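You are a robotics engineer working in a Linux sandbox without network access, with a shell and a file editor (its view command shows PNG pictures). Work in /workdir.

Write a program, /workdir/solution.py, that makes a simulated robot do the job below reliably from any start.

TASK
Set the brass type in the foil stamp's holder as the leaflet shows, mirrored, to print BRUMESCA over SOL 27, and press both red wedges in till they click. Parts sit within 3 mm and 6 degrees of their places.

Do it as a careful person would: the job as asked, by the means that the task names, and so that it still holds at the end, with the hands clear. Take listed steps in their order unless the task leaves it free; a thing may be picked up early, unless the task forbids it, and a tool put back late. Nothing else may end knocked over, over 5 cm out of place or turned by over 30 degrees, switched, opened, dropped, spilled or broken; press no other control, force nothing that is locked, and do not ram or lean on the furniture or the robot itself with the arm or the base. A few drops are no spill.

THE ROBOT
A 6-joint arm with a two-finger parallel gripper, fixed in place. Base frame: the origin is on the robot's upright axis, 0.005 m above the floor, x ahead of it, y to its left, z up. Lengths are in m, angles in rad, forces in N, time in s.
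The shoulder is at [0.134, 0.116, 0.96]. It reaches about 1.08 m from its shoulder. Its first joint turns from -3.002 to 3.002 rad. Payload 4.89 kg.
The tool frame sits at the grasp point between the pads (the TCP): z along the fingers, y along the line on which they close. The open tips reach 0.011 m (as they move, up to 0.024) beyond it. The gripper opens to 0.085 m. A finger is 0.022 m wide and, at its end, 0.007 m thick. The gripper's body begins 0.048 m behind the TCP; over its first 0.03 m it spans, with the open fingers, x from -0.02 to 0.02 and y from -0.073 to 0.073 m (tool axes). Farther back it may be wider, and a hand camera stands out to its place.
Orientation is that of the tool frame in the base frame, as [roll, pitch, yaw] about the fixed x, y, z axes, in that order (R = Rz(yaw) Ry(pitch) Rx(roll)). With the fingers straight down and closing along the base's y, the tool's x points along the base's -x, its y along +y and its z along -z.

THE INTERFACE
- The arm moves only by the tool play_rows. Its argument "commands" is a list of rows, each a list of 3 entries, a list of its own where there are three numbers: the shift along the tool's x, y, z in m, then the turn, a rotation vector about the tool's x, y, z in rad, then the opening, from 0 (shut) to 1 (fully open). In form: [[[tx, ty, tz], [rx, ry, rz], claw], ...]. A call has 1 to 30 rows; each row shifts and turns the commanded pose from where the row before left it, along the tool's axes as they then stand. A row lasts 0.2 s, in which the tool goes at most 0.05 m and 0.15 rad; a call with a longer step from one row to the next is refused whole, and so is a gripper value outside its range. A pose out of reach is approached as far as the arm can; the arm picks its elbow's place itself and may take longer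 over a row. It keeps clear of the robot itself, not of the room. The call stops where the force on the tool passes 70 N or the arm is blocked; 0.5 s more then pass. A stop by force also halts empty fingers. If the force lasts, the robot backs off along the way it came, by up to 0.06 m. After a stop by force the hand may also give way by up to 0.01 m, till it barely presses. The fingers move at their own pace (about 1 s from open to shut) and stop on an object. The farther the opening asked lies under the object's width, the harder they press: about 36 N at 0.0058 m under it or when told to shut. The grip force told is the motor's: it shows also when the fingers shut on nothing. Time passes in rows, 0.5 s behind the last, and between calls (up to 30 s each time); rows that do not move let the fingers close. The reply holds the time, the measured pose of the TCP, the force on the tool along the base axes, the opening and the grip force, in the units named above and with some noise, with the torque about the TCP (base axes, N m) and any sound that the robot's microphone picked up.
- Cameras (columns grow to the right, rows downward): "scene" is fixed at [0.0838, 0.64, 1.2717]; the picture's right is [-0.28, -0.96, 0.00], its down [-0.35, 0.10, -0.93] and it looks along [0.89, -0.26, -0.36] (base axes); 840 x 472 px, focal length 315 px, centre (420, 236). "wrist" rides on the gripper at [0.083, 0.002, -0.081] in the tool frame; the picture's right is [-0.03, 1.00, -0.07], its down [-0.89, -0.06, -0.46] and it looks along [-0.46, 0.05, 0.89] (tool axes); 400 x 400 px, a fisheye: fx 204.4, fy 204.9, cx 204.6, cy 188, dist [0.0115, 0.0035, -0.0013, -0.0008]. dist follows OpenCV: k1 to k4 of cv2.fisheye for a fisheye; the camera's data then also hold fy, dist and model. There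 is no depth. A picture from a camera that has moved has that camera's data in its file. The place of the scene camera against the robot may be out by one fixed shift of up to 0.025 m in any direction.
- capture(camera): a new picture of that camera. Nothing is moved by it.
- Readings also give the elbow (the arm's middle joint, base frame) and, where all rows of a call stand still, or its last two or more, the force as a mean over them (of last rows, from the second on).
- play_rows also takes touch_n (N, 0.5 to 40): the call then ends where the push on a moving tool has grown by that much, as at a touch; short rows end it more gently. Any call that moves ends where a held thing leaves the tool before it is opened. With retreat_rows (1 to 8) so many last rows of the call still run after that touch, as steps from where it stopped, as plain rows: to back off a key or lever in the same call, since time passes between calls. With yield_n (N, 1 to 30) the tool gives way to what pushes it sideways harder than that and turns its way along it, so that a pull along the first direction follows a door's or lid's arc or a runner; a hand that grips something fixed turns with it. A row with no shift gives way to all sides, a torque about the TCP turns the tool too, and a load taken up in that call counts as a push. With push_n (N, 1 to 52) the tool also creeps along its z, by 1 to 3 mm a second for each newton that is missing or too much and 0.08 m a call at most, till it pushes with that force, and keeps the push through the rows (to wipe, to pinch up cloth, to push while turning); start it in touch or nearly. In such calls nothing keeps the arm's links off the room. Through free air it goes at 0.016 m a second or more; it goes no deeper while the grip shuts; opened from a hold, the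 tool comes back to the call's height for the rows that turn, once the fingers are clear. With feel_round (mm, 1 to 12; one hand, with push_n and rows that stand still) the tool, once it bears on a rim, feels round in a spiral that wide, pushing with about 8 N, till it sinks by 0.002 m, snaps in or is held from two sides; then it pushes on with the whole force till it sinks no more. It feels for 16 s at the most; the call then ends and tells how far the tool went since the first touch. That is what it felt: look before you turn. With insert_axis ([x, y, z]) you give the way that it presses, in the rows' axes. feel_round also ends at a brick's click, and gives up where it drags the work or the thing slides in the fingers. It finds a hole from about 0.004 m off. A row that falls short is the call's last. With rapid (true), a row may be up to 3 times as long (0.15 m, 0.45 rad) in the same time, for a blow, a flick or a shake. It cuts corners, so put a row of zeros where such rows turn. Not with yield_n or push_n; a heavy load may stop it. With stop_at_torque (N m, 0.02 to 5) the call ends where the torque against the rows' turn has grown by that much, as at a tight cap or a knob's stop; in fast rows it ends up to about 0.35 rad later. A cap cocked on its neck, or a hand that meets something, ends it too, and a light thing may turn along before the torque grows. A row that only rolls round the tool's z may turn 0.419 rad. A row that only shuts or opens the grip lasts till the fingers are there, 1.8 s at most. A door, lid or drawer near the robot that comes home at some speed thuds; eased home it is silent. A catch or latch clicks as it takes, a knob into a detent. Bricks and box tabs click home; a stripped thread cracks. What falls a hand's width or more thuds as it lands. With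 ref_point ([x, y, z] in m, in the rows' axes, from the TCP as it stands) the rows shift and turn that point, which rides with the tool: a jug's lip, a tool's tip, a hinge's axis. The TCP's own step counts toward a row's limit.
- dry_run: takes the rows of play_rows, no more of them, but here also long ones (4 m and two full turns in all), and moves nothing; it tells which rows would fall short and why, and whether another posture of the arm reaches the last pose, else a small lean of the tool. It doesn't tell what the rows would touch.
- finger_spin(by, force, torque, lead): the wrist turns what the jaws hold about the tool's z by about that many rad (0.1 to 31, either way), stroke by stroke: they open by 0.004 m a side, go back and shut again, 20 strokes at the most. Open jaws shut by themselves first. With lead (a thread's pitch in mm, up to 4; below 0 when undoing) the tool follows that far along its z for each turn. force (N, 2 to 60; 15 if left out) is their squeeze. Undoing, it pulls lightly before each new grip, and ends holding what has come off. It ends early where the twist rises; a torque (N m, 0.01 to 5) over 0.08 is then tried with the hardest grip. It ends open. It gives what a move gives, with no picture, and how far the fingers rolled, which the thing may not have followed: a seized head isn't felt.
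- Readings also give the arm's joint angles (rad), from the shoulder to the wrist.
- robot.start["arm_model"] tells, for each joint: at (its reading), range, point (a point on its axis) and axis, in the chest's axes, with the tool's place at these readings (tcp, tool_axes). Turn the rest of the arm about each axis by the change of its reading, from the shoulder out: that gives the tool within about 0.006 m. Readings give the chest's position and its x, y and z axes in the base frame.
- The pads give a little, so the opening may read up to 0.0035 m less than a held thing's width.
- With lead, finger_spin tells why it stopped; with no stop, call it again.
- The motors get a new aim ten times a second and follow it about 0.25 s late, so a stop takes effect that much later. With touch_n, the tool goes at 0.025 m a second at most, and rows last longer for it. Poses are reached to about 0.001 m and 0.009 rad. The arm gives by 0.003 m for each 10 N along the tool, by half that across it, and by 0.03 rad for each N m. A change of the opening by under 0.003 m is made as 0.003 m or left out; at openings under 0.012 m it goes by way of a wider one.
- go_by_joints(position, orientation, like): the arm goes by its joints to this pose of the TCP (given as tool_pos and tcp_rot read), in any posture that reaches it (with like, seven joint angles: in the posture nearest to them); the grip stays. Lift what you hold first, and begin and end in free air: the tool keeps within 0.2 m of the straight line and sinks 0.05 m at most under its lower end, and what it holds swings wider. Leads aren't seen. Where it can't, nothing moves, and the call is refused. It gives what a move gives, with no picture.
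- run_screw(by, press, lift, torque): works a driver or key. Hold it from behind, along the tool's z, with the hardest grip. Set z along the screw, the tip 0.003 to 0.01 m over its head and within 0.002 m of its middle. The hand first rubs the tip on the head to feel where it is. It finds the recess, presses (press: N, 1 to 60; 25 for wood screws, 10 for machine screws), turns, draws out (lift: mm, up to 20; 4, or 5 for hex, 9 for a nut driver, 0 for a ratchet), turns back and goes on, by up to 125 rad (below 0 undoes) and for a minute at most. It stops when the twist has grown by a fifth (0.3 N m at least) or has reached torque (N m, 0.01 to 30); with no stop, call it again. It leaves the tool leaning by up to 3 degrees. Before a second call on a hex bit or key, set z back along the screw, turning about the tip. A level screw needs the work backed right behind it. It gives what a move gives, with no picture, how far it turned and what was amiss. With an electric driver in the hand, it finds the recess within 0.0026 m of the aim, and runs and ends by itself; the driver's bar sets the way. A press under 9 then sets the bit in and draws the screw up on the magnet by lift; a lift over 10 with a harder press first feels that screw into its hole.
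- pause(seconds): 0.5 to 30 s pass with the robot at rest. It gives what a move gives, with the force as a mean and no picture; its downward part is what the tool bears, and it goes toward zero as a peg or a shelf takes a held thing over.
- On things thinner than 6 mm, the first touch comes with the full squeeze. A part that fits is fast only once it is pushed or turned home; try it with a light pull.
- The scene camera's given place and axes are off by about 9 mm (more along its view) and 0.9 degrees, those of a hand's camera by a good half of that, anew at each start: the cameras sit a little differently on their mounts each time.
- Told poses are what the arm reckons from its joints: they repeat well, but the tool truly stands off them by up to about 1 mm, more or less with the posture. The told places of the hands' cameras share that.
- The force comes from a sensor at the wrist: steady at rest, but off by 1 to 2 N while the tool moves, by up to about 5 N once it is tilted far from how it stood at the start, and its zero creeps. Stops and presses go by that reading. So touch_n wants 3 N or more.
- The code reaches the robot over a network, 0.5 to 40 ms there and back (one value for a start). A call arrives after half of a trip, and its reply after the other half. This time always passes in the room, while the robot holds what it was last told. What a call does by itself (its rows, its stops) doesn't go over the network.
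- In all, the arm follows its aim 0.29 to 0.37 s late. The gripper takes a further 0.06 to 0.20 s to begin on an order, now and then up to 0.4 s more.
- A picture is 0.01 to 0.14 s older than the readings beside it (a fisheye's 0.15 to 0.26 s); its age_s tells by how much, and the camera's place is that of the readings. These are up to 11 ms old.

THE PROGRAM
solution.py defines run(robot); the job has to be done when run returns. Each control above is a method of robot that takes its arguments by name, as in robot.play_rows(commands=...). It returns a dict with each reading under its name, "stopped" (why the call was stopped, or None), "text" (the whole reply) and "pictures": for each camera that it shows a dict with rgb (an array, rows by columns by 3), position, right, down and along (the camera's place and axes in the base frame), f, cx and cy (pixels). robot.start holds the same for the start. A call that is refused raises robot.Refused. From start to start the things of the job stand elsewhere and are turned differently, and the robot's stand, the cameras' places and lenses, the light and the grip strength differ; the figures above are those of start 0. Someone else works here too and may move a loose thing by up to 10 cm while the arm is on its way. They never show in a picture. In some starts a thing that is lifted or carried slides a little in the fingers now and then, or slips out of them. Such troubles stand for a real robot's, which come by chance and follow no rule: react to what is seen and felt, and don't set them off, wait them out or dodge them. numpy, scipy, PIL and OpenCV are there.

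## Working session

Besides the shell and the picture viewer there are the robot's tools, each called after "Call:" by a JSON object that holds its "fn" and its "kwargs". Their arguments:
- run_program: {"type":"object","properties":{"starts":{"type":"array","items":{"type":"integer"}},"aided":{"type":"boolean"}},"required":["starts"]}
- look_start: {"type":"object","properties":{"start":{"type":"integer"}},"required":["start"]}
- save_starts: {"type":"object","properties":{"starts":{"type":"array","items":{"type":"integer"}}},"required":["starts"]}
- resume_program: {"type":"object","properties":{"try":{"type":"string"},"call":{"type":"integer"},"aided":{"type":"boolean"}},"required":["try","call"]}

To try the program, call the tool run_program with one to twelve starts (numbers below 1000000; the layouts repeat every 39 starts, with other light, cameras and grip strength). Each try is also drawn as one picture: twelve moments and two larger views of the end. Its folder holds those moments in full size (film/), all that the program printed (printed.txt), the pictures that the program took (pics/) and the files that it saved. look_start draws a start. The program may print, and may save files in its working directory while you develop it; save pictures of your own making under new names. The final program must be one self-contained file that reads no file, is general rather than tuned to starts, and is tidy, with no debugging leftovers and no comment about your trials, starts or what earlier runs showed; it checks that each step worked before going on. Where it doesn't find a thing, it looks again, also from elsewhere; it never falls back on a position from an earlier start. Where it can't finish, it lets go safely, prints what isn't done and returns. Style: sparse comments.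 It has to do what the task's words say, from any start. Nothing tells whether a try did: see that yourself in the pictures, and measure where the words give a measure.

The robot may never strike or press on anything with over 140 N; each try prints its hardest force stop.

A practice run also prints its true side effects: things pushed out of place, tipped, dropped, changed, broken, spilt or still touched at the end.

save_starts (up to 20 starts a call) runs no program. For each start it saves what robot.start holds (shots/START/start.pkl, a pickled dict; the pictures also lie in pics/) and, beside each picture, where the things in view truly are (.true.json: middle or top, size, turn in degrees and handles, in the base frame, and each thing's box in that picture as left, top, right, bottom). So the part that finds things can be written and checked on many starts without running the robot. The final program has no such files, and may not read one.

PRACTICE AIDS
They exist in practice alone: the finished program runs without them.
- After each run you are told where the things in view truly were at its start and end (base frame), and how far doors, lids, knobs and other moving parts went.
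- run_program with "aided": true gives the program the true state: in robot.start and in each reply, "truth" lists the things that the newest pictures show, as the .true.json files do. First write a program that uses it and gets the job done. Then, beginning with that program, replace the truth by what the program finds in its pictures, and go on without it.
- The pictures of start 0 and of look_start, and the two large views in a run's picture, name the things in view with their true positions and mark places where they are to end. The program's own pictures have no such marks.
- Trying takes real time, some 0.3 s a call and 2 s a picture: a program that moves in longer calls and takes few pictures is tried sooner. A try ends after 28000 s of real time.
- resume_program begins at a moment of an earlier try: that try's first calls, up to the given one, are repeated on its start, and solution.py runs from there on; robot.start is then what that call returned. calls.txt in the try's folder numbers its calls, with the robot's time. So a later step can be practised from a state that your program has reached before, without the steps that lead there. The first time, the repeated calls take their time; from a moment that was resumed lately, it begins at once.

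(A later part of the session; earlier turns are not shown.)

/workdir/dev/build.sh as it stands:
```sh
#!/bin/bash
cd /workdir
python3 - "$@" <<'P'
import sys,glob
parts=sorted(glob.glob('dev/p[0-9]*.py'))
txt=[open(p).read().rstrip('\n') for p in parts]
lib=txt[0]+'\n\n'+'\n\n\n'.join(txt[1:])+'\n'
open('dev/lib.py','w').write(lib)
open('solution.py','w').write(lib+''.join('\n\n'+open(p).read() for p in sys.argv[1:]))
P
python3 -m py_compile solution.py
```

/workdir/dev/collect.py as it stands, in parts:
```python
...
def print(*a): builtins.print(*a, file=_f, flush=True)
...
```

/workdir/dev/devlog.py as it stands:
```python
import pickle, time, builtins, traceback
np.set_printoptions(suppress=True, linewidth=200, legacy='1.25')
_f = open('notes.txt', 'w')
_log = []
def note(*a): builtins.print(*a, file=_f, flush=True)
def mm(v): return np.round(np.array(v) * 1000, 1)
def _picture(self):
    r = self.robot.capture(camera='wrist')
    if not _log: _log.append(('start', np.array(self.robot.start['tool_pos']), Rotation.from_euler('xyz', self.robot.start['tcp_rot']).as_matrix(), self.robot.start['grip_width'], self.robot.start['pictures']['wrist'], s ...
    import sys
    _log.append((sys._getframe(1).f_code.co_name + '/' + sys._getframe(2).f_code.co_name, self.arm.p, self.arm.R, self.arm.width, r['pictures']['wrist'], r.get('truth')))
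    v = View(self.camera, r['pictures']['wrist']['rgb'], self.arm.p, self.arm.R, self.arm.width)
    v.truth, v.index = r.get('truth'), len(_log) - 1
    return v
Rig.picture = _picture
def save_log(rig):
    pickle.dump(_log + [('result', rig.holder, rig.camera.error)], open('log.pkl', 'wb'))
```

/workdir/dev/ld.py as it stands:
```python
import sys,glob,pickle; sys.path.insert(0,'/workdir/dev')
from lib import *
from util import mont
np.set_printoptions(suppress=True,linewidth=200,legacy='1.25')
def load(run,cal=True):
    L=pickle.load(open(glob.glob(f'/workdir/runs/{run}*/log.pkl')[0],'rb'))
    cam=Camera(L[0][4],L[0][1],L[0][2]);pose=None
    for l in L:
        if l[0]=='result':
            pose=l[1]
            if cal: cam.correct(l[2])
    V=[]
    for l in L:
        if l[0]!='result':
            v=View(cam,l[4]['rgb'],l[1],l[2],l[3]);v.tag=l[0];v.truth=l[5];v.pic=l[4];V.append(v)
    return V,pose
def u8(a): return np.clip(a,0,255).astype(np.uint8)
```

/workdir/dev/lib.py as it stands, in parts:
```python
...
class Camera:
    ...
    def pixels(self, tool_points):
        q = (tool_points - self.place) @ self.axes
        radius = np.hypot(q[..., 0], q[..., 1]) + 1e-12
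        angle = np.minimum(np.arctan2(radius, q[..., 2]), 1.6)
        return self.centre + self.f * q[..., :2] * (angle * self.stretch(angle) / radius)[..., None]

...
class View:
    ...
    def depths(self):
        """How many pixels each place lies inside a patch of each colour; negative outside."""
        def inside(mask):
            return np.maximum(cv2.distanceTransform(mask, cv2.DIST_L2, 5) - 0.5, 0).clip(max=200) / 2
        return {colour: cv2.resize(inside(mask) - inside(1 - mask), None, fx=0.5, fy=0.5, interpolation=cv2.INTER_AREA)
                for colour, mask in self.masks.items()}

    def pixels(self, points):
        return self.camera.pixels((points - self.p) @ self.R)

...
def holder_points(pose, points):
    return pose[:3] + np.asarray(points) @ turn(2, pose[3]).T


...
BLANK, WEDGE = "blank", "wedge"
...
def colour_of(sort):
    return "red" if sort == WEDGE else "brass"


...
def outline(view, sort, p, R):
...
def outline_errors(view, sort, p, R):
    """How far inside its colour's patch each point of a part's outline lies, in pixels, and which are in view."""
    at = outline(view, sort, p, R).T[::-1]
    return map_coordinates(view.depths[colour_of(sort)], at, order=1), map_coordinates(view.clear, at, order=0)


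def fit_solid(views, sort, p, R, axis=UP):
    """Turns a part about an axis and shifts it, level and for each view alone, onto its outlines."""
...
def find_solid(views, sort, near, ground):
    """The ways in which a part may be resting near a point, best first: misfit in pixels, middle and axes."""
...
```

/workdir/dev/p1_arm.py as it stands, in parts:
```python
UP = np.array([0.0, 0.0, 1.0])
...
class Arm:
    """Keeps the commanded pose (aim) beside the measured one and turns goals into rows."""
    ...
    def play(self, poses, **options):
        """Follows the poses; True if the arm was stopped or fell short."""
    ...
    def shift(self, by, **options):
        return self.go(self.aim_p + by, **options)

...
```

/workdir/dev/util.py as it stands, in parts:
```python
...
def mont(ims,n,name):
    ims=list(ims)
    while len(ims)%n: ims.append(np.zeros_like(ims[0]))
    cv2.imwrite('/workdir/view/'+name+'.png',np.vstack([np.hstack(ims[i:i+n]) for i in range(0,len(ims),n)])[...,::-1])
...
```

```bash
cd /workdir; cut -c1-420 $(ls -d runs/* | tail -1)/notes.txt
```

```text
== B 52.9
  inspect #15 B [-143.6   32.    12. ] [-0.  0.  1.] [('letter b slug', array([-1. ,  0.7, -0.6]), 0, 0)] 19
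  in hand (array([ 0.3, -0.6, -0. ]), array([ 0. ,  0. , -0.6])) holder [ 1.2  0.8 -0. ] 1.4 0.9
  seat [-0.5 -0.   0.1] True
  slid [-1.4  0.1  0.9] False
  set [0.  1.4 0. ] [(array([1.4, 1. , 0.6]), 0, 0)]
== R 78.9
  inspect #19 R [ 150.4 -185.9   12. ] [-0.  0.  1.] [('letter r slug', array([-1.2,  0.9, -0.6]), 0, -1)] 18
  in hand (array([-0.2, -0.5, -0. ]), array([ 0. ,  0. , -3.2])) holder [0.8 0.6 0. ] 3.4 0.87
  seat [ 0.  -0.1  0.1] True
  slid [-0.4  0.2  1.5] False
  set [0.3 1.3 0. ] [(array([1.8, 1.1, 0.6]), 0, 0)]
== U 111.9
  inspect #23 U [ 295.4 -139.7   12. ] [0. 0. 1.] [('letter u slug', array([-1.4,  1.2, -0.6]), 0, -1)] 21
  in hand (array([ 0.2, -0.5, -0. ]), array([-0. , -0. , -1.6])) holder [-0.2  0.1 -0. ] 1.3 0.84
  seat [-0.  -0.3  0.3] True
  slid [ 0.  -0.2  0.8] False
  set [ 0.6 -0.4  0. ] [(array([0.5, 0.1, 0.6]), 0, 0)]
== M 139.9
  inspect #27 None [-494.3   35.2   12. ] None [] 29
  inspect #28 None [-476.4   20.    12. ] None [] 26
  inspect #29 None [-461.6   74.6   12. ] None [] 25
  inspect #30 M [-341.1  187.4   12. ] [-0. -0.  1.] [('letter m slug', array([-0.3, -0.6, -0.6]), 0, 0)] 25
  in hand (array([-0.1, -0.7, -0. ]), array([-0. , -0. ,  0.1])) holder [-0.2 -0.2 -0. ] 1.7 0.84
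  seat [0.3 0.1 0.4] True
  slid [0.1 0.  1.1] False
  set [ 0.6 -0.6  0. ] [(array([0.9, 0.2, 0.6]), 0, 0)]
== E 178.0
  inspect #34 E [ -5.6 -84.2  12. ] [-0. -0.  1.] [('letter e slug', array([-0.6,  0.9, -0.6]), 0, 0)] 20
  in hand (array([-0.3, -0.4, -0. ]), array([ 0. ,  0. , -1.9])) holder [-0.   0.1  0. ] 2.9 0.76
  seat [ 0.3 -0.1 -0.2] True
  slid [-0.1  0.1  1.4] False
  set [0.5 0.7 0. ] [(array([1.3, 0.3, 0.6]), 0, 0)]
== S 205.4
  inspect #38 S [-273.4   39.7   12. ] [0. 0. 1.] [('letter s slug', array([-0.8,  0.2, -0.6]), 0, 180)] 23
  in hand (array([ 0.3, -0.5, -0. ]), array([ 0. ,  0. , -2.8])) holder [-0.3 -0.2  0. ] 0.8 0.77
  seat [-0.4  0.5 -0. ] True
  slid [-0.2  0.9  0.7] False
  set [0.2 1.  0. ] [(array([0.3, 0.6, 0.6]), 0, 0)]
== C 238.3
  inspect #42 C [-21.3  78.6  12. ] [-0.  0.  1.] [('letter c slug', array([-0.7,  0.1, -0.6]), 0, 0)] 22
  in hand (array([-0.5, -0.7, -0. ]), array([-0. , -0. , -2.3])) holder [-1.1 -0.4 -0. ] 1.6 0.85
  seat [ 0.3 -0.3  0.4] True
  slid [0.2 0.2 0.9] False
  set [ 0.3 -0.5  0. ] [(array([ 1.3, -0.1,  0.6]), 0, 0)]
== A 265.1
  inspect #46 A [  92.6 -176.9   12. ] [ 0. -0.  1.] [('letter a slug', array([ 0.2, -0. , -0.6]), 0, 0)] 22
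  in hand (array([ 0.3, -0.6, -0. ]), array([ 0. ,  0. , -2.7])) holder [-0.3 -0.1  0. ] 1.8 0.75
  seat [-0.1 -0.4 -0.2] True
  slid [-0.1  0.6  1.2] False
  set [0.4 0.6 0. ] [(array([1.1, 0.8, 0.6]), 0, 0)]
== wedge 293.8
    solid wedge 3 [0.63, 0.79, 0.8, 0.93, 1.06, 1.06]
  inspect #52 wedge [  -9.2 -151.7    6.9] [-1.   0.   0.1] [('locking wedge', array([-0.6,  0.2, -1.7]), 84, 179)] 18
  move [ 0.32  0.67  0.76  0.42 -0.24 -2.65] [-0.08  0.55  0.76  0.23  0.97 -1.3 ] 0 0.02
    solid wedge 3 [0.45, 0.45, 0.81, 0.86, 0.94, 0.94]
  inspect #57 wedge [  -1.7 -105.1   10.5] [0. 0. 1.] [('locking wedge', array([-1.2,  0.4, -1.1]), 0, 179)] 22
  in hand (array([ 0.9, -0.3, -0. ]), array([ 0. , 10.1, -0. ])) holder [ 0.2 -0.3  0. ] 0.1 0.75
  seat [-0.2  0.   1.2] True
  set None [(array([ 1.2, -0.5,  2.1]), -1, 0)]
  top [-70.3  26.9  58. ] stopped in row 16: the force on the tool changed by as much as was asked; the commanded pose now lies on the row's line, as far along as the tool got
  push 12 [-70.3  27.1  57.7] [-3.7 -1.6 11.8] None [] []
  push 25 [-70.8  26.9  56.6] [-7.8 -3.6 25.2] None [] []
  push 40 [-70.8  26.9  56.5] [-12.3  -5.6  40.4] None [] []
  push 52 [-70.8  26.9  56.5] [-15.6  -7.4  51.7] None [] []
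  after [0. 0. 0.] [-70.6  26.8  58.2]
== S 373.9
  inspect #62 S [299.3 111.1  12. ] [0. 0. 1.] [('letter s slug', array([-0.7,  0.2, -0.6]), 0, 179)] 29
  move [ 0.14  0.81  0.76 -0.63  0.15 -2.94] [-0.07  0.65  0.76  0.05  0.65 -1.49] 0 0.016
  inspect #65 S [133.8 -90.8  12. ] [-0. -0.  1.] [('letter s slug', array([-0.2,  0.8, -0.6]), 0, -1)] 29
  in hand (array([-1.1, -0.6, -0. ]), array([ 0. ,  0. , -1.3])) holder [ 0.7  0.5 -0. ] 1.5 0.72
  seat [-0.3 -0.  -1.3] True
  slid [-0.4  0.3 -0.6] False
  set [0.4 1.2 0. ] [(array([1.6, 0.5, 0.6]), 0, 0)]
== O 435.3
  inspect #69 O [209.  -42.1  12. ] [ 0. -0.  1.] [('letter o slug', array([-1.6,  0.5, -0.6]), 0, 179)] 21
  in hand (array([-0.3, -0.5, -0. ]), array([ 0. ,  0. , -2.4])) holder [ 0.7  0.3 -0. ] -0.7 0.72
  seat [0.1 0.2 6. ] True
  slid [0.1 0.1 7.6] False
  set [0.1 1.1 0. ] [(array([0.6, 0.8, 0.6]), 0, 0)]
== L 465.8
  inspect #73 None [-346.6   10.6   12. ] None [('letter l slug', array([-0.7,  0.5, -0.6]), 0, None)] 24
  inspect #74 L [-346.6   10.    12. ] [0. 0. 1.] [('letter l slug', array([-1. , -0. , -0.6]), 0, 0)] 23
  in hand (array([-0.3, -0.6, -0. ]), array([ 0. ,  0. , -0.6])) holder [ 0.2  0.2 -0. ] 0.0 0.71
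  seat [0.3 0.  0.1] True
  slid [-0.5  0.4  0.8] False
  set [-0.6  1.2  0. ] [(array([0.2, 0.3, 0.6]), 0, 0)]
== blank 499.3
  inspect #78 None [-470.5  262.1   12. ] None [] 19
    solid blank 3 [0.81, 0.81, 0.99, 0.99, 1.23, 1.23]
    solid slug 3 [0.98, 0.98, 1.19, 1.19, 1.3, 1.37]
  inspect #81 None [344.1 -54.9  12. ] None [('blank slug', array([-1.3,  0.8,  2.4]), 0, None)] 19
  inspect #82 None [404.2 -33.2  12. ] None [] 26
    solid blank 3 [2.16, 2.16, 2.16, 2.16, 2.18, 2.18]
    solid slug 3 [2.17, 2.17, 2.18, 2.18, 2.19, 2.21]
  inspect #85 None [437.8 -27.3  12. ] None [] 24
    solid blank 3 [1.07, 1.07, 1.17, 1.17, 1.51, 1.51]
    solid slug 3 [1.02, 1.02, 1.14, 1.14, 1.76, 1.77]
  inspect #88 None [404.8 -27.4  12. ] None [] 25
    solid blank 3 [2.19, 2.19, 2.19, 2.19, 2.2, 2.2]
    solid slug 3 [2.22, 2.22, 2.22, 2.22, 2.22, 2.23]
  inspect #91 None [478.5 -26.9  12. ] None [] 24
    solid blank 3 [2.17, 2.17, 2.18, 2.18, 2.19, 2.19]
    solid slug 3 [2.2, 2.22, 2.22, 2.22, 2.22, 2.23]
  inspect #94 None [460.6 -27.5  12. ] None [] 22
    solid blank 3 [0.78, 0.78, 1.01, 1.01, 1.25, 1.25]
    solid slug 3 [1.04, 1.04, 1.17, 1.17, 1.27, 1.28]
  inspect #97 blank [345.2 -55.8   9. ] [0. 0. 1.] [('blank slug', array([-0.9, -0.6, -0.6]), 0, 0)] 22
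  move [ 0.05  0.79  0.76 -0.27 -0.14  2.67] [ 0.24  0.68  0.76 -0.04 -0.3   1.69] 0 0.02
    solid blank 3 [0.82, 0.82, 0.96, 0.96, 1.26, 1.26]
    solid slug 3 [0.94, 0.94, 1.16, 1.17, 1.32, 1.32]
  inspect #102 None [131.1 -90.1  12. ] [ 0. -0.  1.] [('blank slug', array([-1. , -0.1,  2.4]), 0, 0)] 30
  inspect #103 None [  87.3 -225.    12. ] None [] 27
  inspect #104 None [478.5 -26.9  12. ] None [] 29
    solid blank 3 [2.2, 2.2, 2.21, 2.21, 2.21, 2.21]
    solid slug 3 [2.23, 2.24, 2.24, 2.24, 2.24, 2.24]
  inspect #107 None [475.4 -27.6  12. ] None [] 29
    solid blank 3 [2.11, 2.11, 2.14, 2.14, 2.15, 2.15]
    solid slug 3 [2.12, 2.16, 2.16, 2.16, 2.16, 2.17]
  inspect #110 None [437.8 -27.3  12. ] None [] 26
    solid blank 3 [2.18, 2.18, 2.21, 2.21, 2.21, 2.21]
    solid slug 3 [2.23, 2.23, 2.23, 2.23, 2.24, 2.24]
  inspect #113 None [456.  -28.6  12. ] None [] 21
    solid blank 3 [2.16, 2.16, 2.16, 2.16, 2.17, 2.17]
    solid slug 3 [2.16, 2.17, 2.17, 2.18, 2.18, 2.19]
  inspect #116 None [496.6 -27.4  12. ] None [] 24
    solid blank 3 [1.05, 1.05, 1.14, 1.14, 1.48, 1.48]
    solid slug 3 [0.98, 0.98, 1.11, 1.11, 1.75, 1.82]
  inspect #119 None [404.8 -27.4  12. ] None [] 24
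  inspect #120 None [449.8  93.2  12. ] None [] 22
  inspect #121 None [ -60.5 -224.3   12. ] None [] 19
  inspect #122 None [-449.9 -173.9   12. ] None [] 24
  inspect #123 None [-353.  -227.5   12. ] None [] 17
  inspect #124 None [-468.8   57.4   12. ] None [] 19
  inspect #125 None [-455.9   60.4   12. ] None [] 16
  inspect #126 None [-489.7  -27.3   12. ] None [] 19
  inspect #127 None [-472.8   31.2   12. ] None [] 21
  inspect #128 None [-457.6   41.4   12. ] None [] 16
  inspect #129 None [-479.1  -39.5   12. ] None [] 20
  inspect #130 None [-463.3  -13.7   12. ] None [] 17
  inspect #131 None [-455.3   43.4   12. ] None [] 16
  inspect #132 None [-477.5  -38.8   12. ] None [] 21
  inspect #133 None [-458.7  -77.3   12. ] None [] 18
  inspect #134 None [-462.4   18.8   12. ] None [] 19
  inspect #135 None [-481.4 -142.8   12. ] None [] 22
  inspect #136 None [-461.6 -150.9   12. ] None [] 21
  inspect #137 None [-483.6 -205.3   12. ] None [] 25
  inspect #138 None [-459.  -188.4   12. ] None [] 20
  inspect #139 None [-454.   -69.9   12. ] None [] 20
  inspect #140 None [-477. -136.   12.] None [] 22
  inspect #141 None [-464.9  -58.2   12. ] None [] 21
  inspect #142 None [-496.7 -192.1   12. ] None [] 20
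  inspect #143 None [-457.4   -0.    12. ] None [] 17
  inspect #144 None [-481.9   79.8   12. ] None [] 21
  inspect #145 None [-465.1  126.2   12. ] None [] 19
  inspect #146 None [-463.9  178.6   12. ] None [] 18
  inspect #147 None [-463.8   24.5   12. ] None [] 20
  inspect #148 None [-455.9   77.7   12. ] None [] 19
  inspect #149 None [-462.9  140.3   12. ] None [] 21
  inspect #150 None [-465.9  187.4   12. ] None [] 22
  inspect #151 None [-494.6  223.8   12. ] None [] 22
  inspect #152 None [-474.8  192.3   12. ] None [] 21
  inspect #153 None [-460.7  165.6   12. ] None [] 18
  inspect #154 None [-466.   207.4   12. ] None [] 17
  inspect #155 None [-485.1  -54.8   12. ] None [] 22
  inspect #156 None [-465.8   18.2   12. ] None [] 19
  inspect #157 None [-486.5  -60.5   12. ] None [] 23
  inspect #158 None [-469.1    0.3   12. ] None [] 22
  inspect #159 None [-457.8   17.8   12. ] None [] 19
  inspect #160 None [-480.6  -59.5   12. ] None [] 24
  inspect #161 None [-465.2  -32.3   12. ] None [] 19
  inspect #162 None [-455.5   33.1   12. ] None [] 19
  inspect #163 None [-499.9 -127.2   12. ] None [] 24
  inspect #164 None [-472.2 -146.4   12. ] None [] 24
  inspect #165 None [-469.5    1.3   12. ] None [] 22
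  inspect #166 None [-456.    15.9   12. ] None [] 21
  inspect #167 None [-459.3  -96.1   12. ] None [] 21
  inspect #168 None [-499.5   90.6   12. ] None [] 22
  inspect #169 None [-479.4  140.    12. ] None [] 24
  inspect #170 None [-477.4   37.    12. ] None [] 24
  inspect #171 None [-461.7   -7.8   12. ] None [] 23
  inspect #172 None [-463.    72.4   12. ] None [] 19
  inspect #173 None [-457.8  113.2   12. ] None [] 18
  inspect #174 None [-462.8  165.5   12. ] None [] 18
  inspect #175 None [-486.5  207.9   12. ] None [] 20
  inspect #176 None [-470.2  177.3   12. ] None [] 19
  inspect #177 None [-457.5  156.8   12. ] None [] 17
  inspect #178 None [-468.1  200.6   12. ] None [] 18
  inspect #179 None [-481.9  234.4   12. ] None [] 20
  inspect #180 None [-467.1  198.4   12. ] None [] 18
  inspect #181 None [-456.6  110.4   12. ] None [] 18
  inspect #182 None [-464.5  167.4   12. ] None [] 17
  inspect #183 None [-472.5  210.    12. ] None [] 21
  inspect #184 None [-458.8  180.7   12. ] None [] 18
  inspect #185 None [-463.8  221.    12. ] None [] 16
  inspect #186 None [-485.3  115.2   12. ] None [] 22
  inspect #187 None [-469.8  107.4   12. ] None [] 20
  inspect #188 None [-458.1  100.9   12. ] None [] 18
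  inspect #189 None [-464.4  159.2   12. ] None [] 18
  inspect #190 None [-469.1  203.5   12. ] None [] 20
  inspect #191 None [-489.9  236.6   12. ] None [] 21
  inspect #192 None [-471.4  198.9   12. ] None [] 19
  inspect #193 None [-457.1  166.3   12. ] None [] 16
  inspect #194 None [-479.8   66.4   12. ] None [] 22
  inspect #195 None [-464.3   68.    12. ] None [] 16
  inspect #196 None [-485.  -16.   12.] None [] 22
  inspect #197 None [-467.4    2.4   12. ] None [] 18
  inspect #198 None [-488.6  -72.9   12. ] None [] 23
  inspect #199 None [-467.4 -108.6   12. ] None [] 24
  inspect #200 None [-468.8   -5.    12. ] None [] 21
  inspect #201 None [-456.3    2.5   12. ] None [] 19
  inspect #202 None [-488.9 -168.9   12. ] None [] 26
  inspect #203 None [-464.4 -167.7   12. ] None [] 26
  inspect #204 None [-466.9  -58.3   12. ] None [] 25
  inspect #205 None [-365.6 -223.4   12. ] None [] 23
  inspect #206 None [-458.8    2.1   12. ] None [] 21
  inspect #207 None [-486.6 -218.6   12. ] None [] 18
  inspect #208 None [-472.4  214.    12. ] None [] 19
  inspect #209 None [-458.3  184.9   12. ] None [] 18
  inspect #210 None [-465.1  223.1   12. ] None [] 16
  inspect #211 None [-485.5  116.    12. ] None [] 23
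  inspect #212 None [-467.7  150.1   12. ] None [] 20
  inspect #213 None [-455.6   73.1   12. ] None [] 17
  inspect #214 None [-464.4  137.4   12. ] None [] 20
  inspect #215 None [-466.7  186.9   12. ] None [] 22
  inspect #216 None [-457.   101.7   12. ] None [] 20
  inspect #217 None [-477.9  -13.5   12. ] None [] 25
  inspect #218 None [-463.     5.2   12. ] None [] 22
  inspect #219 None [-474.   220.9   12. ] None [] 21
  inspect #220 None [-460.2  188.9   12. ] None [] 20
  inspect #221 None [-464.9  225.5   12. ] None [] 20
  inspect #222 None [-469.3  253.5   12. ] None [] 18
  inspect #223 None [-497.   -87.4   12. ] None [] 20
  inspect #224 None [-470.  -121.9   12. ] None [] 22
  inspect #225 None [-457.1  -79.2   12. ] None [] 19
  inspect #226 None [-474.7  -21.1   12. ] None [] 20
  inspect #227 None [-459.3  -64.7   12. ] None [] 18
  inspect #228 None [-481.2 -131.6   12. ] None [] 23
  inspect #229 None [-460.1 -147.7   12. ] None [] 22
  inspect #230 None [-453.2  -71.1   12. ] None [] 20
  inspect #231 None [-482.1 -203.2   12. ] None [] 23
  inspect #232 None [-457.9 -188.8   12. ] None [] 21
  inspect #233 None [-483.3   25.4   12. ] None [] 26
  inspect #234 None [-466.2   73.    12. ] None [] 21
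  inspect #235 None [-461.1  -45.7   12. ] None [] 19
  inspect #236 None [-480.8   43.9   12. ] None [] 23
  inspect #237 None [-465.4   89.8   12. ] None [] 23
  inspect #238 None [-464.3  149.3   12. ] None [] 22
  inspect #239 None [-445.  326.   12.] None [] 18
  inspect #240 None [-455.    28.9   12. ] None [] 16
  inspect #241 None [-477.7  -51.2   12. ] None [] 20
  inspect #242 None [-460.1  -85.7   12. ] None [] 19
  inspect #243 None [-463.2    8.7   12. ] None [] 17
  inspect #244 None [-453.7   60.3   12. ] None [] 16
  inspect #245 None [-475.7  -24.6   12. ] None [] 21
  inspect #246 None [-459.2   -5.9   12. ] None [] 18
  inspect #247 None [-480.9  -80.4   12. ] None [] 21
  inspect #248 None [-484.6   -6.    12. ] None [] 23
  inspect #249 None [-466.9   47.5   12. ] None [] 21
  inspect #250 None [-456.    -3.2   12. ] None [] 19
  inspect #251 None [-499.6 -145.1   12. ] None [] 23
  inspect #252 None [-468.8 -155.7   12. ] None [] 21
  inspect #253 None [-454.8 -107.4   12. ] None [] 18
  inspect #254 None [-489.7 -210.2   12. ] None [] 17
  inspect #255 None [-483.2   -3.5   12. ] None [] 22
  inspect #256 None [-467.8   35.1   12. ] None [] 22
  inspect #257 None [-456.3   43.6   12. ] None [] 19
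  inspect #258 None [-464.8  -41.2   12. ] None [] 18
< truncated lines 270-540 >
... 19
  inspect #530 None [-488.8   80.9   12. ] None [] 22
  inspect #531 None [-471.8   77.1   12. ] None [] 22
  inspect #532 None [-457.8   74.8   12. ] None [] 20
  inspect #533 None [-457.4   12.    12. ] None [] 19
  inspect #534 None [-479.4  251.7   12. ] None [] 20
  inspect #535 None [-463.1  212.    12. ] None [] 18
  inspect #536 None [-470.3  242.9   12. ] None [] 19
  inspect #537 None [-457.1  205.8   12. ] None [] 17
  inspect #538 None [-478.5  100.5   12. ] None [] 24
  inspect #539 None [-463.3  100.9   12. ] None [] 19
  inspect #540 None [-458.1  162.2   12. ] None [] 18
  inspect #541 None [-461.7  204.7   12. ] None [] 18
  inspect #542 None [-471.4  237.3   12. ] None [] 18
  inspect #543 None [-458.9  140.9   12. ] None [] 18
  inspect #544 None [-463.5  189.4   12. ] None [] 18
  inspect #545 None [-469.8  224.7   12. ] None [] 19
  inspect #546 None [-457.4  188.    12. ] None [] 18
  inspect #547 None [-462.6  224.7   12. ] None [] 17
  inspect #548 None [-483.4  116.7   12. ] None [] 23
  inspect #549 None [-466.9  104.8   12. ] None [] 21
  inspect #550 None [-465.6  154.2   12. ] None [] 22
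  inspect #551 None [-449.9  329.6   12. ] None [] 20
  inspect #552 None [-464.7  199.2   12. ] None [] 20
  inspect #553 None [-486.8  233.3   12. ] None [] 24
  inspect #554 None [-470.6  199.4   12. ] None [] 22
  inspect #555 None [-464.9  252.7   12. ] None [] 18
  inspect #556 None [-487.1   14.2   12. ] None [] 19
  inspect #557 None [-464.1  -28.2   12. ] None [] 18
  inspect #558 None [-469.3   25.5   12. ] None [] 20
  inspect #559 None [-455.6   34.    12. ] None [] 17
  inspect #560 None [-477.2  -47.4   12. ] None [] 20
  inspect #561 None [-462.4  -23.8   12. ] None [] 17
  inspect #562 None [-483.2  -97.2   12. ] None [] 19
  inspect #563 None [-460.7 -127.3   12. ] None [] 19
  inspect #564 None [-466.9  -28.9   12. ] None [] 18
  inspect #565 None [-455.3   36.6   12. ] None [] 17
  inspect #566 None [-477.7  -43.8   12. ] None [] 22
  inspect #567 None [-461.6  -19.9   12. ] None [] 18
  inspect #568 None [-482.7  -92.1   12. ] None [] 23
  inspect #569 None [-464.5 -120.3   12. ] None [] 22
  inspect #570 None [-485.8  -15.1   12. ] None [] 24
  inspect #571 None [-468.5   40.    12. ] None [] 23
  inspect #572 None [-457.    48.4   12. ] None [] 21
  inspect #573 None [-485.3 -178.7   12. ] None [] 29
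  inspect #574 None [-382.6 -233.4   12. ] None [] 23
  inspect #575 None [-472.9  109.8   12. ] None [] 27
  inspect #576 None [-459.3   99.7   12. ] None [] 23
  inspect #577 None [-461.4  151.4   12. ] None [] 23
  inspect #578 None [-464.7  196.    12. ] None [] 22
  inspect #579 None [-470.6  229.9   12. ] None [] 25
  inspect #580 None [-458.2  197.1   12. ] None [] 23
  inspect #581 None [-472.5  231.3   12. ] None [] 26
  inspect #582 None [-459.1  193.9   12. ] None [] 22
  inspect #583 None [-462.4  229.7   12. ] None [] 22
  inspect #584 None [-484.9  256.7   12. ] None [] 21
  inspect #585 None [-468.2  217.9   12. ] None [] 21
  inspect #586 None [-496.9  247.    12. ] None [] 21
  inspect #587 None [-466.4  258.4   12. ] None [] 20
  inspect #588 None [-442.3 -230.6   12. ] None [] 19
  inspect #589 None [-464.6  -60.6   12. ] None [] 18
  inspect #590 None [-485.8 -128.3   12. ] None [] 21
  inspect #591 None [-462.1 -146.7   12. ] None [] 21
  inspect #592 None [-472.2  -58.7   12. ] None [] 21
  inspect #593 None [-458.1  -30.8   12. ] None [] 18
  inspect #594 None [-479.9 -102.5   12. ] None [] 23
  inspect #595 None [-461.9 -125.9   12. ] None [] 20
  inspect #596 None [-464.8  -19.3   12. ] None [] 20
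  inspect #597 None [-455.    41.5   12. ] None [] 20
  inspect #598 None [-482.6 -184.1   12. ] None [] 26
  inspect #599 None [-461.  -177.3   12. ] None [] 25
  inspect #600 None [-361.9 -231.7   12. ] None [] 22
  inspect #601 None [-482.2 -227.8   12. ] None [] 18
  inspect #602 None [-462.5  112.2   12. ] None [] 19
  inspect #603 None [-464.5  164.7   12. ] None [] 20
  inspect #604 None [-485.6  206.    12. ] None [] 23
  inspect #605 None [-470.5  175.6   12. ] None [] 21
  inspect #606 None [-458.   153.9   12. ] None [] 18
  inspect #607 None [-481.3  215.    12. ] None [] 21
  inspect #608 None [-463.1  238.6   12. ] None [] 16
  inspect #609 None [-484.4  129.4   12. ] None [] 20
  inspect #610 None [-468.2  117.    12. ] None [] 18
  inspect #611 None [-457.7   43.8   12. ] None [] 17
  inspect #612 None [-479.5  -38.1   12. ] None [] 19
  inspect #613 None [-463.6  -16.7   12. ] None [] 19
  inspect #614 None [-455.3   41.9   12. ] None [] 19
  inspect #615 None [-484.9  -91.2   12. ] None [] 23
  inspect #616 None [-462.7 -123.8   12. ] None [] 21
  inspect #617 None [-467.9  -21.8   12. ] None [] 23
  inspect #618 None [-456.6   -3.4   12. ] None [] 20
  inspect #619 None [-483.6 -182.1   12. ] None [] 25
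  inspect #620 None [-467.2 -128.9   12. ] None [] 24
  inspect #621 None [-454.9  -86.2   12. ] None [] 22
  inspect #622 None [-442.2 -233.4   12. ] None [] 22
  inspect #623 None [-459.7   11.7   12. ] None [] 20
  inspect #624 None [-466.1   88.    12. ] None [] 21
  inspect #625 None [-455.4   26.3   12. ] None [] 21
  inspect #626 None [-460.9   98.7   12. ] None [] 20
  inspect #627 None [-466.1  155.1   12. ] None [] 21
  inspect #628 None [-456.1   77.1   12. ] None [] 23
  inspect #629 None [-463.4  139.6   12. ] None [] 22
  inspect #630 None [-467.3  185.8   12. ] None [] 22
  inspect #631 None [-478.7  222.1   12. ] None [] 23
  inspect #632 None [-462.1  193.4   12. ] None [] 21
  inspect #633 None [-465.6  229.    12. ] None [] 21
  inspect #634 None [-456.3  140.    12. ] None [] 20
  inspect #635 None [-460.7  186.5   12. ] None [] 20
  inspect #636 None [-466.6  222.4   12. ] None [] 21
  inspect #637 None [-487.   250.6   12. ] None [] 20
  inspect #638 None [-469.   210.8   12. ] None [] 21
  inspect #639 None [-487.5  242.4   12. ] None [] 22
  inspect #640 None [-469.5  201.2   12. ] None [] 22
  inspect #641 None [-457.8  161.6   12. ] None [] 21
  inspect #642 None [-461.1  205.8   12. ] None [] 20
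  inspect #643 None [-472.7  236.1   12. ] None [] 22
  inspect #644 None [-459.7  199.5   12. ] None [] 20
  inspect #645 None [-464.5  234.6   12. ] None [] 19
  inspect #646 None [-486.   125.2   12. ] None [] 22
  inspect #647 None [-471.2  111.1   12. ] None [] 21
  inspect #648 None [-458.7  102.8   12. ] None [] 19
  inspect #649 None [-466.1  162.5   12. ] None [] 20
  inspect #650 None [-472.9  205.9   12. ] None [] 23
  inspect #651 None [-479.3  237.7   12. ] None [] 24
  inspect #652 None [-465.   205.3   12. ] None [] 20
  inspect #653 None [-460.7  125.    12. ] None [] 18
  inspect #654 None [-470.5  237.1   12. ] None [] 21
  inspect #655 None [-459.8  181.3   12. ] None [] 18
  inspect #656 None [-463.4  220.2   12. ] None [] 18
  inspect #657 None [-469.5  250.    12. ] None [] 17
  inspect #658 None [-489.8  138.3   12. ] None [] 20
  inspect #659 None [-471.6  119.2   12. ] None [] 23
  inspect #660 None [-458.2  113.6   12. ] None [] 19
  inspect #661 None [-472.6  171.1   12. ] None [] 20
  inspect #662 None [-460.   143.2   12. ] None [] 18
  inspect #663 None [-463.5  194.3   12. ] None [] 17
  inspect #664 None [-485.1   91.1   12. ] None [] 21
  inspect #665 None [-470.3   87.3   12. ] None [] 20
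  inspect #666 None [-457.2   80.    12. ] None [] 18
  inspect #667 None [-456.3  135.3   12. ] None [] 18
  inspect #668 None [-468.   183.4   12. ] None [] 20
  inspect #669 None [-489.6  220.9   12. ] None [] 22
  inspect #670 None [-473.6  189.7   12. ] None [] 20
  inspect #671 None [-460.6  164.7   12. ] None [] 17
  inspect #672 None [-466.  207.   12.] None [] 16
  inspect #673 None [-487.3  101.2   12. ] None [] 23
  inspect #674 None [-469.1  137.1   12. ] None [] 20
  inspect #675 None [-457.3  125.6   12. ] None [] 18
  inspect #676 None [-458.9  177.1   12. ] None [] 19
  inspect #677 None [-476.1  216.5   12. ] None [] 21
  inspect #678 None [-460.2  184.4   12. ] None [] 17
  inspect #679 None [-459.5  216.9   12. ] None [] 17
  inspect #680 None [-470.1  246.6   12. ] None [] 16
  inspect #681 None [-491.3  134.8   12. ] None [] 18
  inspect #682 None [-472.8  113.    12. ] None [] 20
  inspect #683 None [-458.8   96.7   12. ] None [] 18
  inspect #684 None [-464.9  183.9   12. ] None [] 16
  inspect #685 None [-485.7   82.1   12. ] None [] 22
  inspect #686 None [-467.9   55.4   12. ] None [] 21
  inspect #687 None [-466.3  123.5   12. ] None [] 19
  inspect #688 None [-457.8  107.7   12. ] None [] 17
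  inspect #689 None [-463.5  164.2   12. ] None [] 18
  inspect #690 None [-472.   205.6   12. ] None [] 21
  inspect #691 None [-457.9  173.6   12. ] None [] 19
  inspect #692 None [-463.8  213.    12. ] None [] 17
  inspect #693 None [-470.2  242.7   12. ] None [] 16
  inspect #694 None [-490.1  132.1   12. ] None [] 21
  inspect #695 None [-471.4  119.1   12. ] None [] 22
  inspect #696 None [-456.6   90.7   12. ] None [] 19
  inspect #697 None [-468.5  168.6   12. ] None [] 18
  inspect #698 None [-456.8   89.8   12. ] None [] 17
  inspect #699 None [-479.2    0.5   12. ] None [] 24
  inspect #700 None [-463.9  -32.1   12. ] None [] 21
  inspect #701 None [-464.6   50.4   12. ] None [] 21
  inspect #702 None [-455.4   96.9   12. ] None [] 20
  inspect #703 None [-465.1  154.4   12. ] None [] 22
  inspect #704 None [-463.1  200.3   12. ] None [] 22
  inspect #705 None [-484.1  232.7   12. ] None [] 23
  inspect #706 None [-467.9  197.1   12. ] None [] 19
  inspect #707 None [-456.1  107.    12. ] None [] 18
  inspect #708 None [-462.5  162.7   12. ] None [] 18
  inspect #709 None [-469.1  205.    12. ] None [] 20
  inspect #710 None [-468.8  236.6   12. ] None [] 19
  inspect #711 None [-456.9  112.3   12. ] None [] 18
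  inspect #712 None [-463.7  166.6   12. ] None [] 18
  inspect #713 None [-484.2 -104.2   12. ] None [] 24
  inspect #714 None [-463.8 -129.3   12. ] None [] 21
  inspect #715 None [-484.3 -186.2   12. ] None [] 24
  inspect #716 None [-460.2 -179.2   12. ] None [] 22
  inspect #717 None [-361.  -234.1   12. ] None [] 20
  inspect #718 None [-480.9 -229.8   12. ] None [] 17
  inspect #719 None [-469.3  208.    12. ] None [] 17
  inspect #720 None [-457.6  114.5   12. ] None [] 17
  inspect #721 None [-461.4  167.1   12. ] None [] 17
  inspect #722 None [-468.8  207.1   12. ] None [] 19
  inspect #723 None [-477.2  237.8   12. ] None [] 18
  inspect #724 None [-462.9  197.1   12. ] None [] 18
  inspect #725 None [-484.2  230.6   12. ] None [] 21
  inspect #726 None [-468.   198.5   12. ] None [] 18
  inspect #727 None [-457.4  118.7   12. ] None [] 17
  inspect #728 None [-474.4  232.1   12. ] None [] 20
  inspect #729 None [-460.7  195.7   12. ] None [] 17
  inspect #730 None [-483.4  257.1   12. ] None [] 16
  inspect #731 None [-482.    91.7   12. ] None [] 20
  inspect #732 None [-464.5   85.8   12. ] None [] 17
  inspect #733 None [-460.5  159.1   12. ] None [] 17
  inspect #734 None [-465.  201.   12.] None [] 17
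  inspect #735 None [-466.8  235.    12. ] None [] 16
  inspect #736 None [-486.3  125.4   12. ] None [] 21
  inspect #737 None [-470.6  112.9   12. ] None [] 21
  inspect #738 None [-457.3  103.8   12. ] None [] 18
  inspect #739 None [-466.8  161.3   12. ] None [] 21
  inspect #740 None [-456.7  104.3   12. ] None [] 18
  inspect #741 None [-463.9  159.8   12. ] None [] 19
  inspect #742 None [-472.4  201.1   12. ] None [] 22
  inspect #743 None [-483.   234.7   12. ] None [] 21
  inspect #744 None [-467.   199.8   12. ] None [] 19
  inspect #745 None [-465.4  235.4   12. ] None [] 16
  inspect #746 None [-485.9  125.3   12. ] None [] 21
  inspect #747 None [-472.7  221.5   12. ] None [] 18
  inspect #748 None [-459.   191.1   12. ] None [] 17
  inspect #749 None [-467.6  226.3   12. ] None [] 16
  inspect #750 None [-487.2  117.4   12. ] None [] 21
  inspect #751 None [-469.1  106.8   12. ] None [] 18
  inspect #752 None [-456.5   38.4   12. ] None [] 17
  inspect #753 None [-478.   -44.4   12. ] None [] 25
  inspect #754 None [-462.5  -37.2   12. ] None [] 21
  inspect #755 None [-454.    23.6   12. ] None [] 20
  inspect #756 None [-483.3 -108.1   12. ] None [] 22
  inspect #757 None [-467.5  -70.6   12. ] None [] 20
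  inspect #758 None [-487.7 -136.8   12. ] None [] 22
  inspect #759 None [-463.  -150.6   12. ] None [] 19
  inspect #760 None [-484.5 -205.5   12. ] None [] 15
  inspect #761 4 [214.6  52.5  12. ] [ 0. -0.  1.] [] 15
  inspect #762 2 [ 62.6 -75.6  12. ] [ 0. -0.  1.] [('figure two slug', array([-0.4,  0.5, -0.6]), 0, -1)] 15
  inspect #763 7 [278.9 -62.2  12. ] [0. 0. 1.] [('figure seven slug', array([-0.3,  0.6, -0.6]), 0, -1)] 15
  inspect #764 P [-250.7  -42.7   12. ] [-0.  0.  1.] [] 15
    solid blank 3 [0.78, 0.78, 0.94, 0.94, 1.23, 1.23]
    solid slug 3 [0.97, 0.97, 1.18, 1.18, 1.31, 1.32]
  inspect #771 blank [130.9 -90.3   9. ] [0. 0. 1.] [('blank slug', array([-1.3, -0.2, -0.6]), 0, 1)] 18
  in hand (array([-0.2, -0.4, -0. ]), array([-0. ,  5.4, -0. ])) holder [ 0.1  0.2 -0. ] -0.9 0.69
  seat [0.3 0.3 0.1] True
  slid [-0.2  0.3  0.8] False
  set [0.3 0.6 0. ] [(array([1.9, 0.2, 0.6]), -180, 0)]
== 2 2010.7
  inspect #775 2 [ 62.4 -76.1  12. ] [-0. -0.  1.] [('figure two slug', array([-0.8,  0.2, -0.6]), 0, -1)] 16
  in hand (array([-0.6, -0.6, -0. ]), array([0. , 0. , 1.1])) holder [ 0. -0. -0.] 1.1 0.68
  seat [-0.  -0.4 -0.2] True
  slid [-0.4 -0.6  0.8] False
  set [-0.  -0.2 -0. ] [(array([ 0.7, -0.9,  0.6]), 0, 0)]
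== 7 2038.0
  inspect #779 7 [278.6 -62.   12. ] [0. 0. 1.] [('figure seven slug', array([-0.4,  0.8, -0.6]), 0, -1)] 15
  in hand (array([-0.3, -0.3, -0. ]), array([ 0. , -0. ,  2.6])) holder [-0.4 -0.1 -0. ] 0.4 0.63
  seat [0.4 0.3 0.8] True
  slid [0.2 0.4 2.3] False
  set [-0.7  0.4  0. ] [(array([0.5, 0.1, 0.6]), 0, 0)]
== wedge 2072.3
    solid wedge 3 [0.51, 0.57, 0.61, 0.67, 0.96, 0.96]
  inspect #785 wedge [158.3 -24.9   6.9] [-1.   0.   0.1] [('locking wedge', array([-0.9,  0.4, -1.7]), 84, 180)] 15
  move [0.03 0.8  0.76 0.32 0.49 2.17] [ 0.4   0.72  0.76 -0.18 -0.88  1.81] -0.2 0.02
    solid wedge 3 [0.69, 0.69, 0.91, 0.97, 0.97, 1.08]
  inspect #790 wedge [161.4 -45.   10.5] [0. 0. 1.] [('locking wedge', array([-0.6,  0.1, -1.1]), 0, -1)] 15
  in hand (array([ 1.6, -0.3,  0. ]), array([-0.,  9.,  0.])) holder [-0.1 -0.4 -0. ] 0.2 0.65
  seat [-0.5  0.1  1.6] True
  set None [(array([0.9, 0.2, 2.1]), -1, 0)]
  top [-54.7 -26.7  57.9] stopped in row 16: the force on the tool changed by as much as was asked; the commanded pose now lies on the row's line, as far along as the tool got
  push 12 [-54.1 -26.8  57.5] [-0.8  0.5 11.9] None [] []
  push 25 [-54.2 -26.9  56.5] [-7.4 -3.6 26.6] None [] []
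  push 40 [-54.1 -27.   56.5] [-10.7  -4.9  38.6] None [] []
  push 52 [-54.1 -27.   56.4] [-14.4  -6.4  52.3] None [] []
  after [0. 0. 0.] [-54.6 -26.7  60.3]
```

```bash
cd /workdir && grep -n "push_n" runs/010_start0/calls.txt | head -5 | cut -c1-400; grep -n -A2 "push_n" runs/010_start0/calls.txt | sed -n 5,6p | cut -c1-400; cat > /tmp/b.py <<'E'
from ld import *
L=pickle.load(open('/workdir/runs/010_start0/log.pkl','rb'))
L=L[:125]+L[761:]
pickle.dump(L,open('/workdir/runs/010_start0/log.pkl','wb'))
V,pose=load('010_start0')
ims=[]
for s,k,q in ((BLANK,81,(344,-55,9)),(BLANK,102,(131,-90,9)),(WEDGE,52,(-9,-151.7,7)),(WEDGE,57,(-1.7,-105,10)),(WEDGE,785-636,(158,-25,7)),(WEDGE,790-636,(161,-45,10))):
    W=V[k-2:k+1];c=holder_points(pose,np.array(q)/1000)
    b=find_solid(W,s,c,pose[2])[0]
    for v in W:
        f=fit_solid([v],s,*b[1:])
        e=outline_errors(v,s,*f[1:])[0]
        print(s,round(f[0],2),np.median(e).round(2),end='; ')
        u,r=np.round(v.pixels(c)).astype(int);z=4;w=30
        M=np.float32([[z,0,(w-u)*z],[0,z,(w-r)*z]])
        im=cv2.warpAffine(u8(v.rgb),M,(2*w*z,2*w*z),flags=cv2.INTER_CUBIC)
        d=cv2.warpAffine(v.depths[colour_of(s)],M,(2*w*z,2*w*z))
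        im[abs(d)<0.15]=(0,255,0)
        for q in outline(v,s,*f[1:]): cv2.circle(im,tuple(np.int32(np.round((q-[u-w,r-w])*z))),1,(0,0,255),-1)
        ims.append(im)
    print()
mont(ims,6,'a')
E
./py /tmp/b.py; rm -rf runs/010_start0/pics
```

```text
blank 0.18 0.01; blank 0.44 -0.54; blank 1.66 -2.96; 
blank 0.18 0.1; blank 0.45 -0.52; blank 1.62 -3.53; 
wedge 0.3 0.15; wedge 0.35 -0.17; wedge 1.11 -1.13; 
wedge 0.16 -0.01; wedge 0.36 -0.49; wedge 0.71 -0.64; 
wedge 0.38 -0.01; wedge 0.51 -0.39; wedge 0.6 -0.63; 
wedge 0.11 -0.09; wedge 0.47 -0.7; wedge 1.3 -1.14; 
```

View /workdir/view/a.png

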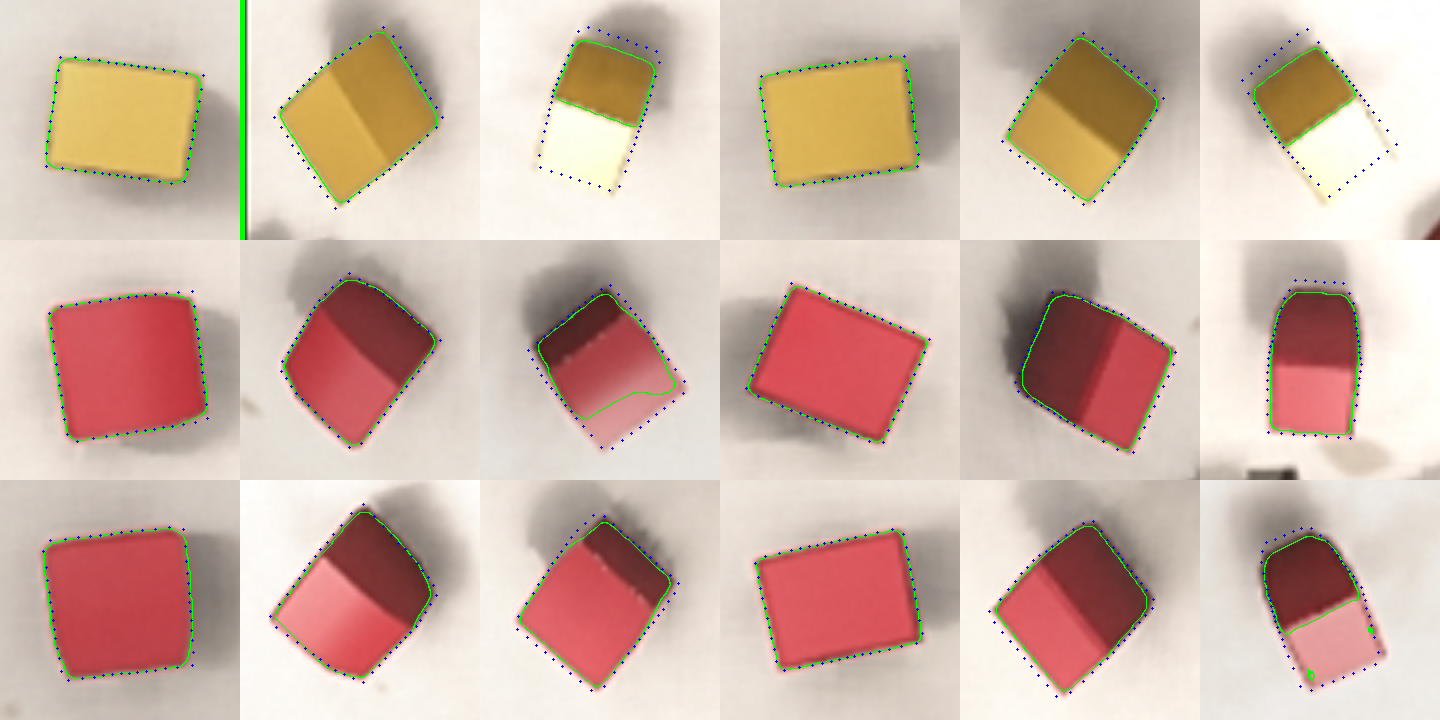

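```bash
cd /workdir && sed -n 168,192p runs/010_start0/calls.txt | cut -c1-200
```

```text
168 288.7 s play_rows
169 289.9 s play_rows
170 291.4 s play_rows
171 292.6 s play_rows
172 293.8 s play_rows
173 293.8 s capture
174 296.1 s play_rows
175 296.1 s capture
176 300.7 s play_rows
177 300.8 s capture
178 303.1 s play_rows
179 303.1 s capture
180 308.7 s play_rows
181 308.7 s capture
182 312.3 s play_rows
183 314.3 s play_rows
184 315.7 s play_rows
185 319.6 s play_rows
186 319.6 s capture
187 323.0 s play_rows
188 325.0 s play_rows
189 326.4 s play_rows
190 328.0 s play_rows
191 330.9 s play_rows
192 331.0 s capture
```

```bash
cd /workdir && sed -n 199,220p runs/010_start0/calls.txt | tr '\n' ';'; cat > dev/exp3.py <<'E'
def run(robot):
    arm = Arm(robot)
    arm.opening = 0
    def st(tag):
        note(tag, mm(arm.p), mm(arm.p - arm.aim_p), [l for l in arm.reply['text'].split('\n') if not l.startswith(('chest', 'joint', 'elbow', 'tool_pos', 'grip', 'tcp'))], [k for k in arm.reply if k not in robot.start])
    st('start')
    for k in range(2):
        arm.shift(-0.002 * UP, step=0.002); st('plain')
    for force in (25, 40):
        arm.play([(arm.aim_p, arm.aim_R)] * 6, push_n=force); st('push')
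    arm.shift(0.03 * UP, step=0.015); st('up')
    arm.shift(0.03 * UP, step=0.015); st('up')
E
dev/build.sh dev/devlog.py dev/exp3.py
```

```text
199 344.1 s play_rows;200 346.2 s play_rows;201 347.6 s play_rows;202 350.0 s play_rows;203 350.0 s capture;204 352.2 s play_rows;205 354.8 s play_rows;206 356.3 s play_rows;207 357.5 s play_rows;208 358.7 s play_rows;209 358.7 s capture;210 360.7 s play_rows;211 364.4 s play_rows;212 366.2 s play_rows;213 368.0 s play_rows;214 369.9 s play_rows;215 371.7 s play_rows;216 372.7 s play_rows;217 373.9 s play_rows;218 374.0 s capture;219 377.8 s play_rows;220 377.8 s capture;
```

Call:
{"fn": "resume_program", "kwargs": {"try": "010_start0", "call": 211}}

```text
start 0: the program ran to its end; ended at 372 s after 6 calls; force stops 0; side effects: none; picture: runs/011_start0/film.png
truly, at the start (base frame, m): letter b slug middle [0.659, 0.498, 0.747], turned -79.0 degrees; letter r slug middle [0.779, 0.152, 0.747], turned 126.0 degrees; letter u slug middle [0.925, 0.108, 0.747], turned 38.0 degrees; letter m slug middle [0.583, 0.739, 0.747], turned 81.0 degrees; letter e slug middle [0.707, 0.324, 0.747], turned -140.0 degrees; letter s slug middle [0.556, 0.578, 0.747], turned 165.0 degrees; letter c slug middle [0.786, 0.468, 0.747], turned 113.0 degrees; letter a slug middle [0.735, 0.193, 0.747], turned -157.0 degrees; letter s slug middle [1.069, 0.314, 0.747], turned 113.0 degrees; letter o slug middle [0.909, 0.238, 0.747], turned 138.0 degrees; letter l slug middle [0.479, 0.595, 0.747], turned -162.0 degrees; blank slug middle [1.013, 0.151, 0.744], turned -25.0 degrees; figure two slug middle [0.768, 0.293, 0.747], turned -144.0 degrees; figure seven slug middle [0.954, 0.182, 0.747], turned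 100.0 degrees; locking wedge middle [0.666, 0.271, 0.743], turned -130.0 degrees; locking wedge middle [0.876, 0.281, 0.743], turned 133.0 degrees
truly, at the end (base frame, m): letter b slug middle [0.829, 0.377, 0.759], turned -34.0 degrees; letter r slug middle [0.816, 0.386, 0.759], turned -34.0 degrees; letter u slug middle [0.801, 0.395, 0.759], turned -34.0 degrees; letter m slug middle [0.788, 0.404, 0.759], turned -34.0 degrees; letter e slug middle [0.775, 0.413, 0.759], turned -34.0 degrees; letter s slug middle [0.762, 0.422, 0.759], turned -35.0 degrees; letter c slug middle [0.748, 0.431, 0.759], turned -35.0 degrees; letter a slug middle [0.735, 0.44, 0.759], turned -35.0 degrees; letter o slug middle [0.909, 0.238, 0.747], turned 138.0 degrees; letter l slug middle [0.479, 0.595, 0.747], turned -162.0 degrees; blank slug middle [1.013, 0.151, 0.744], turned -25.0 degrees; figure two slug middle [0.768, 0.293, 0.747], turned -144.0 degrees; figure seven slug middle [0.954, 0.182, 0.747], turned 100.0 degrees; locking wedge middle [0.721, 0.449, 0.758], turned -35.0 degrees; locking wedge middle [0.876, 0.281, 0.743], turned 133.0 degrees; type leaflet middle [0.884, 0.576, 0.868], turned -34.0 degrees
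```

```bash
cd /workdir && cut -c1-520 $(ls -d runs/* | tail -1)/notes.txt | head -20
```

```text
start [715.5 453.  792.3] [0. 0. 0.] ['time_s: 364.4', 'force: [-0.4, 0.0, 1.1]', 'moment: [0.01, -0.06, 0.02]', "stopped in row 16: the force on the tool changed by as much as was asked; the commanded pose now lies on the row's line, as far along as the tool got"] []
plain [715.5 453.1 792.2] [0.  0.1 1.9] ['time_s: 365.2', 'force: [-1.0, -0.1, 4.1]', 'moment: [-0.02, -0.05, 0.01]'] []
plain [715.6 453.2 792.1] [0.1 0.2 3.8] ['time_s: 366.0', 'force: [-2.0, -0.7, 7.9]', 'moment: [-0.03, -0.03, 0.0]'] []
push [715.3 453.  791. ] [0. 0. 0.] ['time_s: 367.9', 'force: [-7.9, -3.8, 25.1]', 'mean force: [-7.08, -3.2, 21.82]', 'moment: [-0.12, 0.04, 0.0]', 'heard: snap'] ['mean force', 'heard']
push [715.2 453.  790.9] [0. 0. 0.] ['time_s: 369.7', 'force: [-12.6, -6.0, 40.0]', 'mean force: [-11.81, -5.62, 37.78]', 'moment: [-0.23, 0.1, 0.01]'] ['mean force']
up [715.4 453.3 799.9] [0. 0. 0.] ['time_s: 370.7', 'force: [0.3, 0.4, -0.2]', 'moment: [-0.06, 0.04, 0.0]'] []
up [715.4 453.2 830.3] [-0.  -0.1  0.4] ['time_s: 371.7', 'force: [-0.1, -0.4, -0.5]', 'moment: [0.05, -0.02, -0.01]'] []
```

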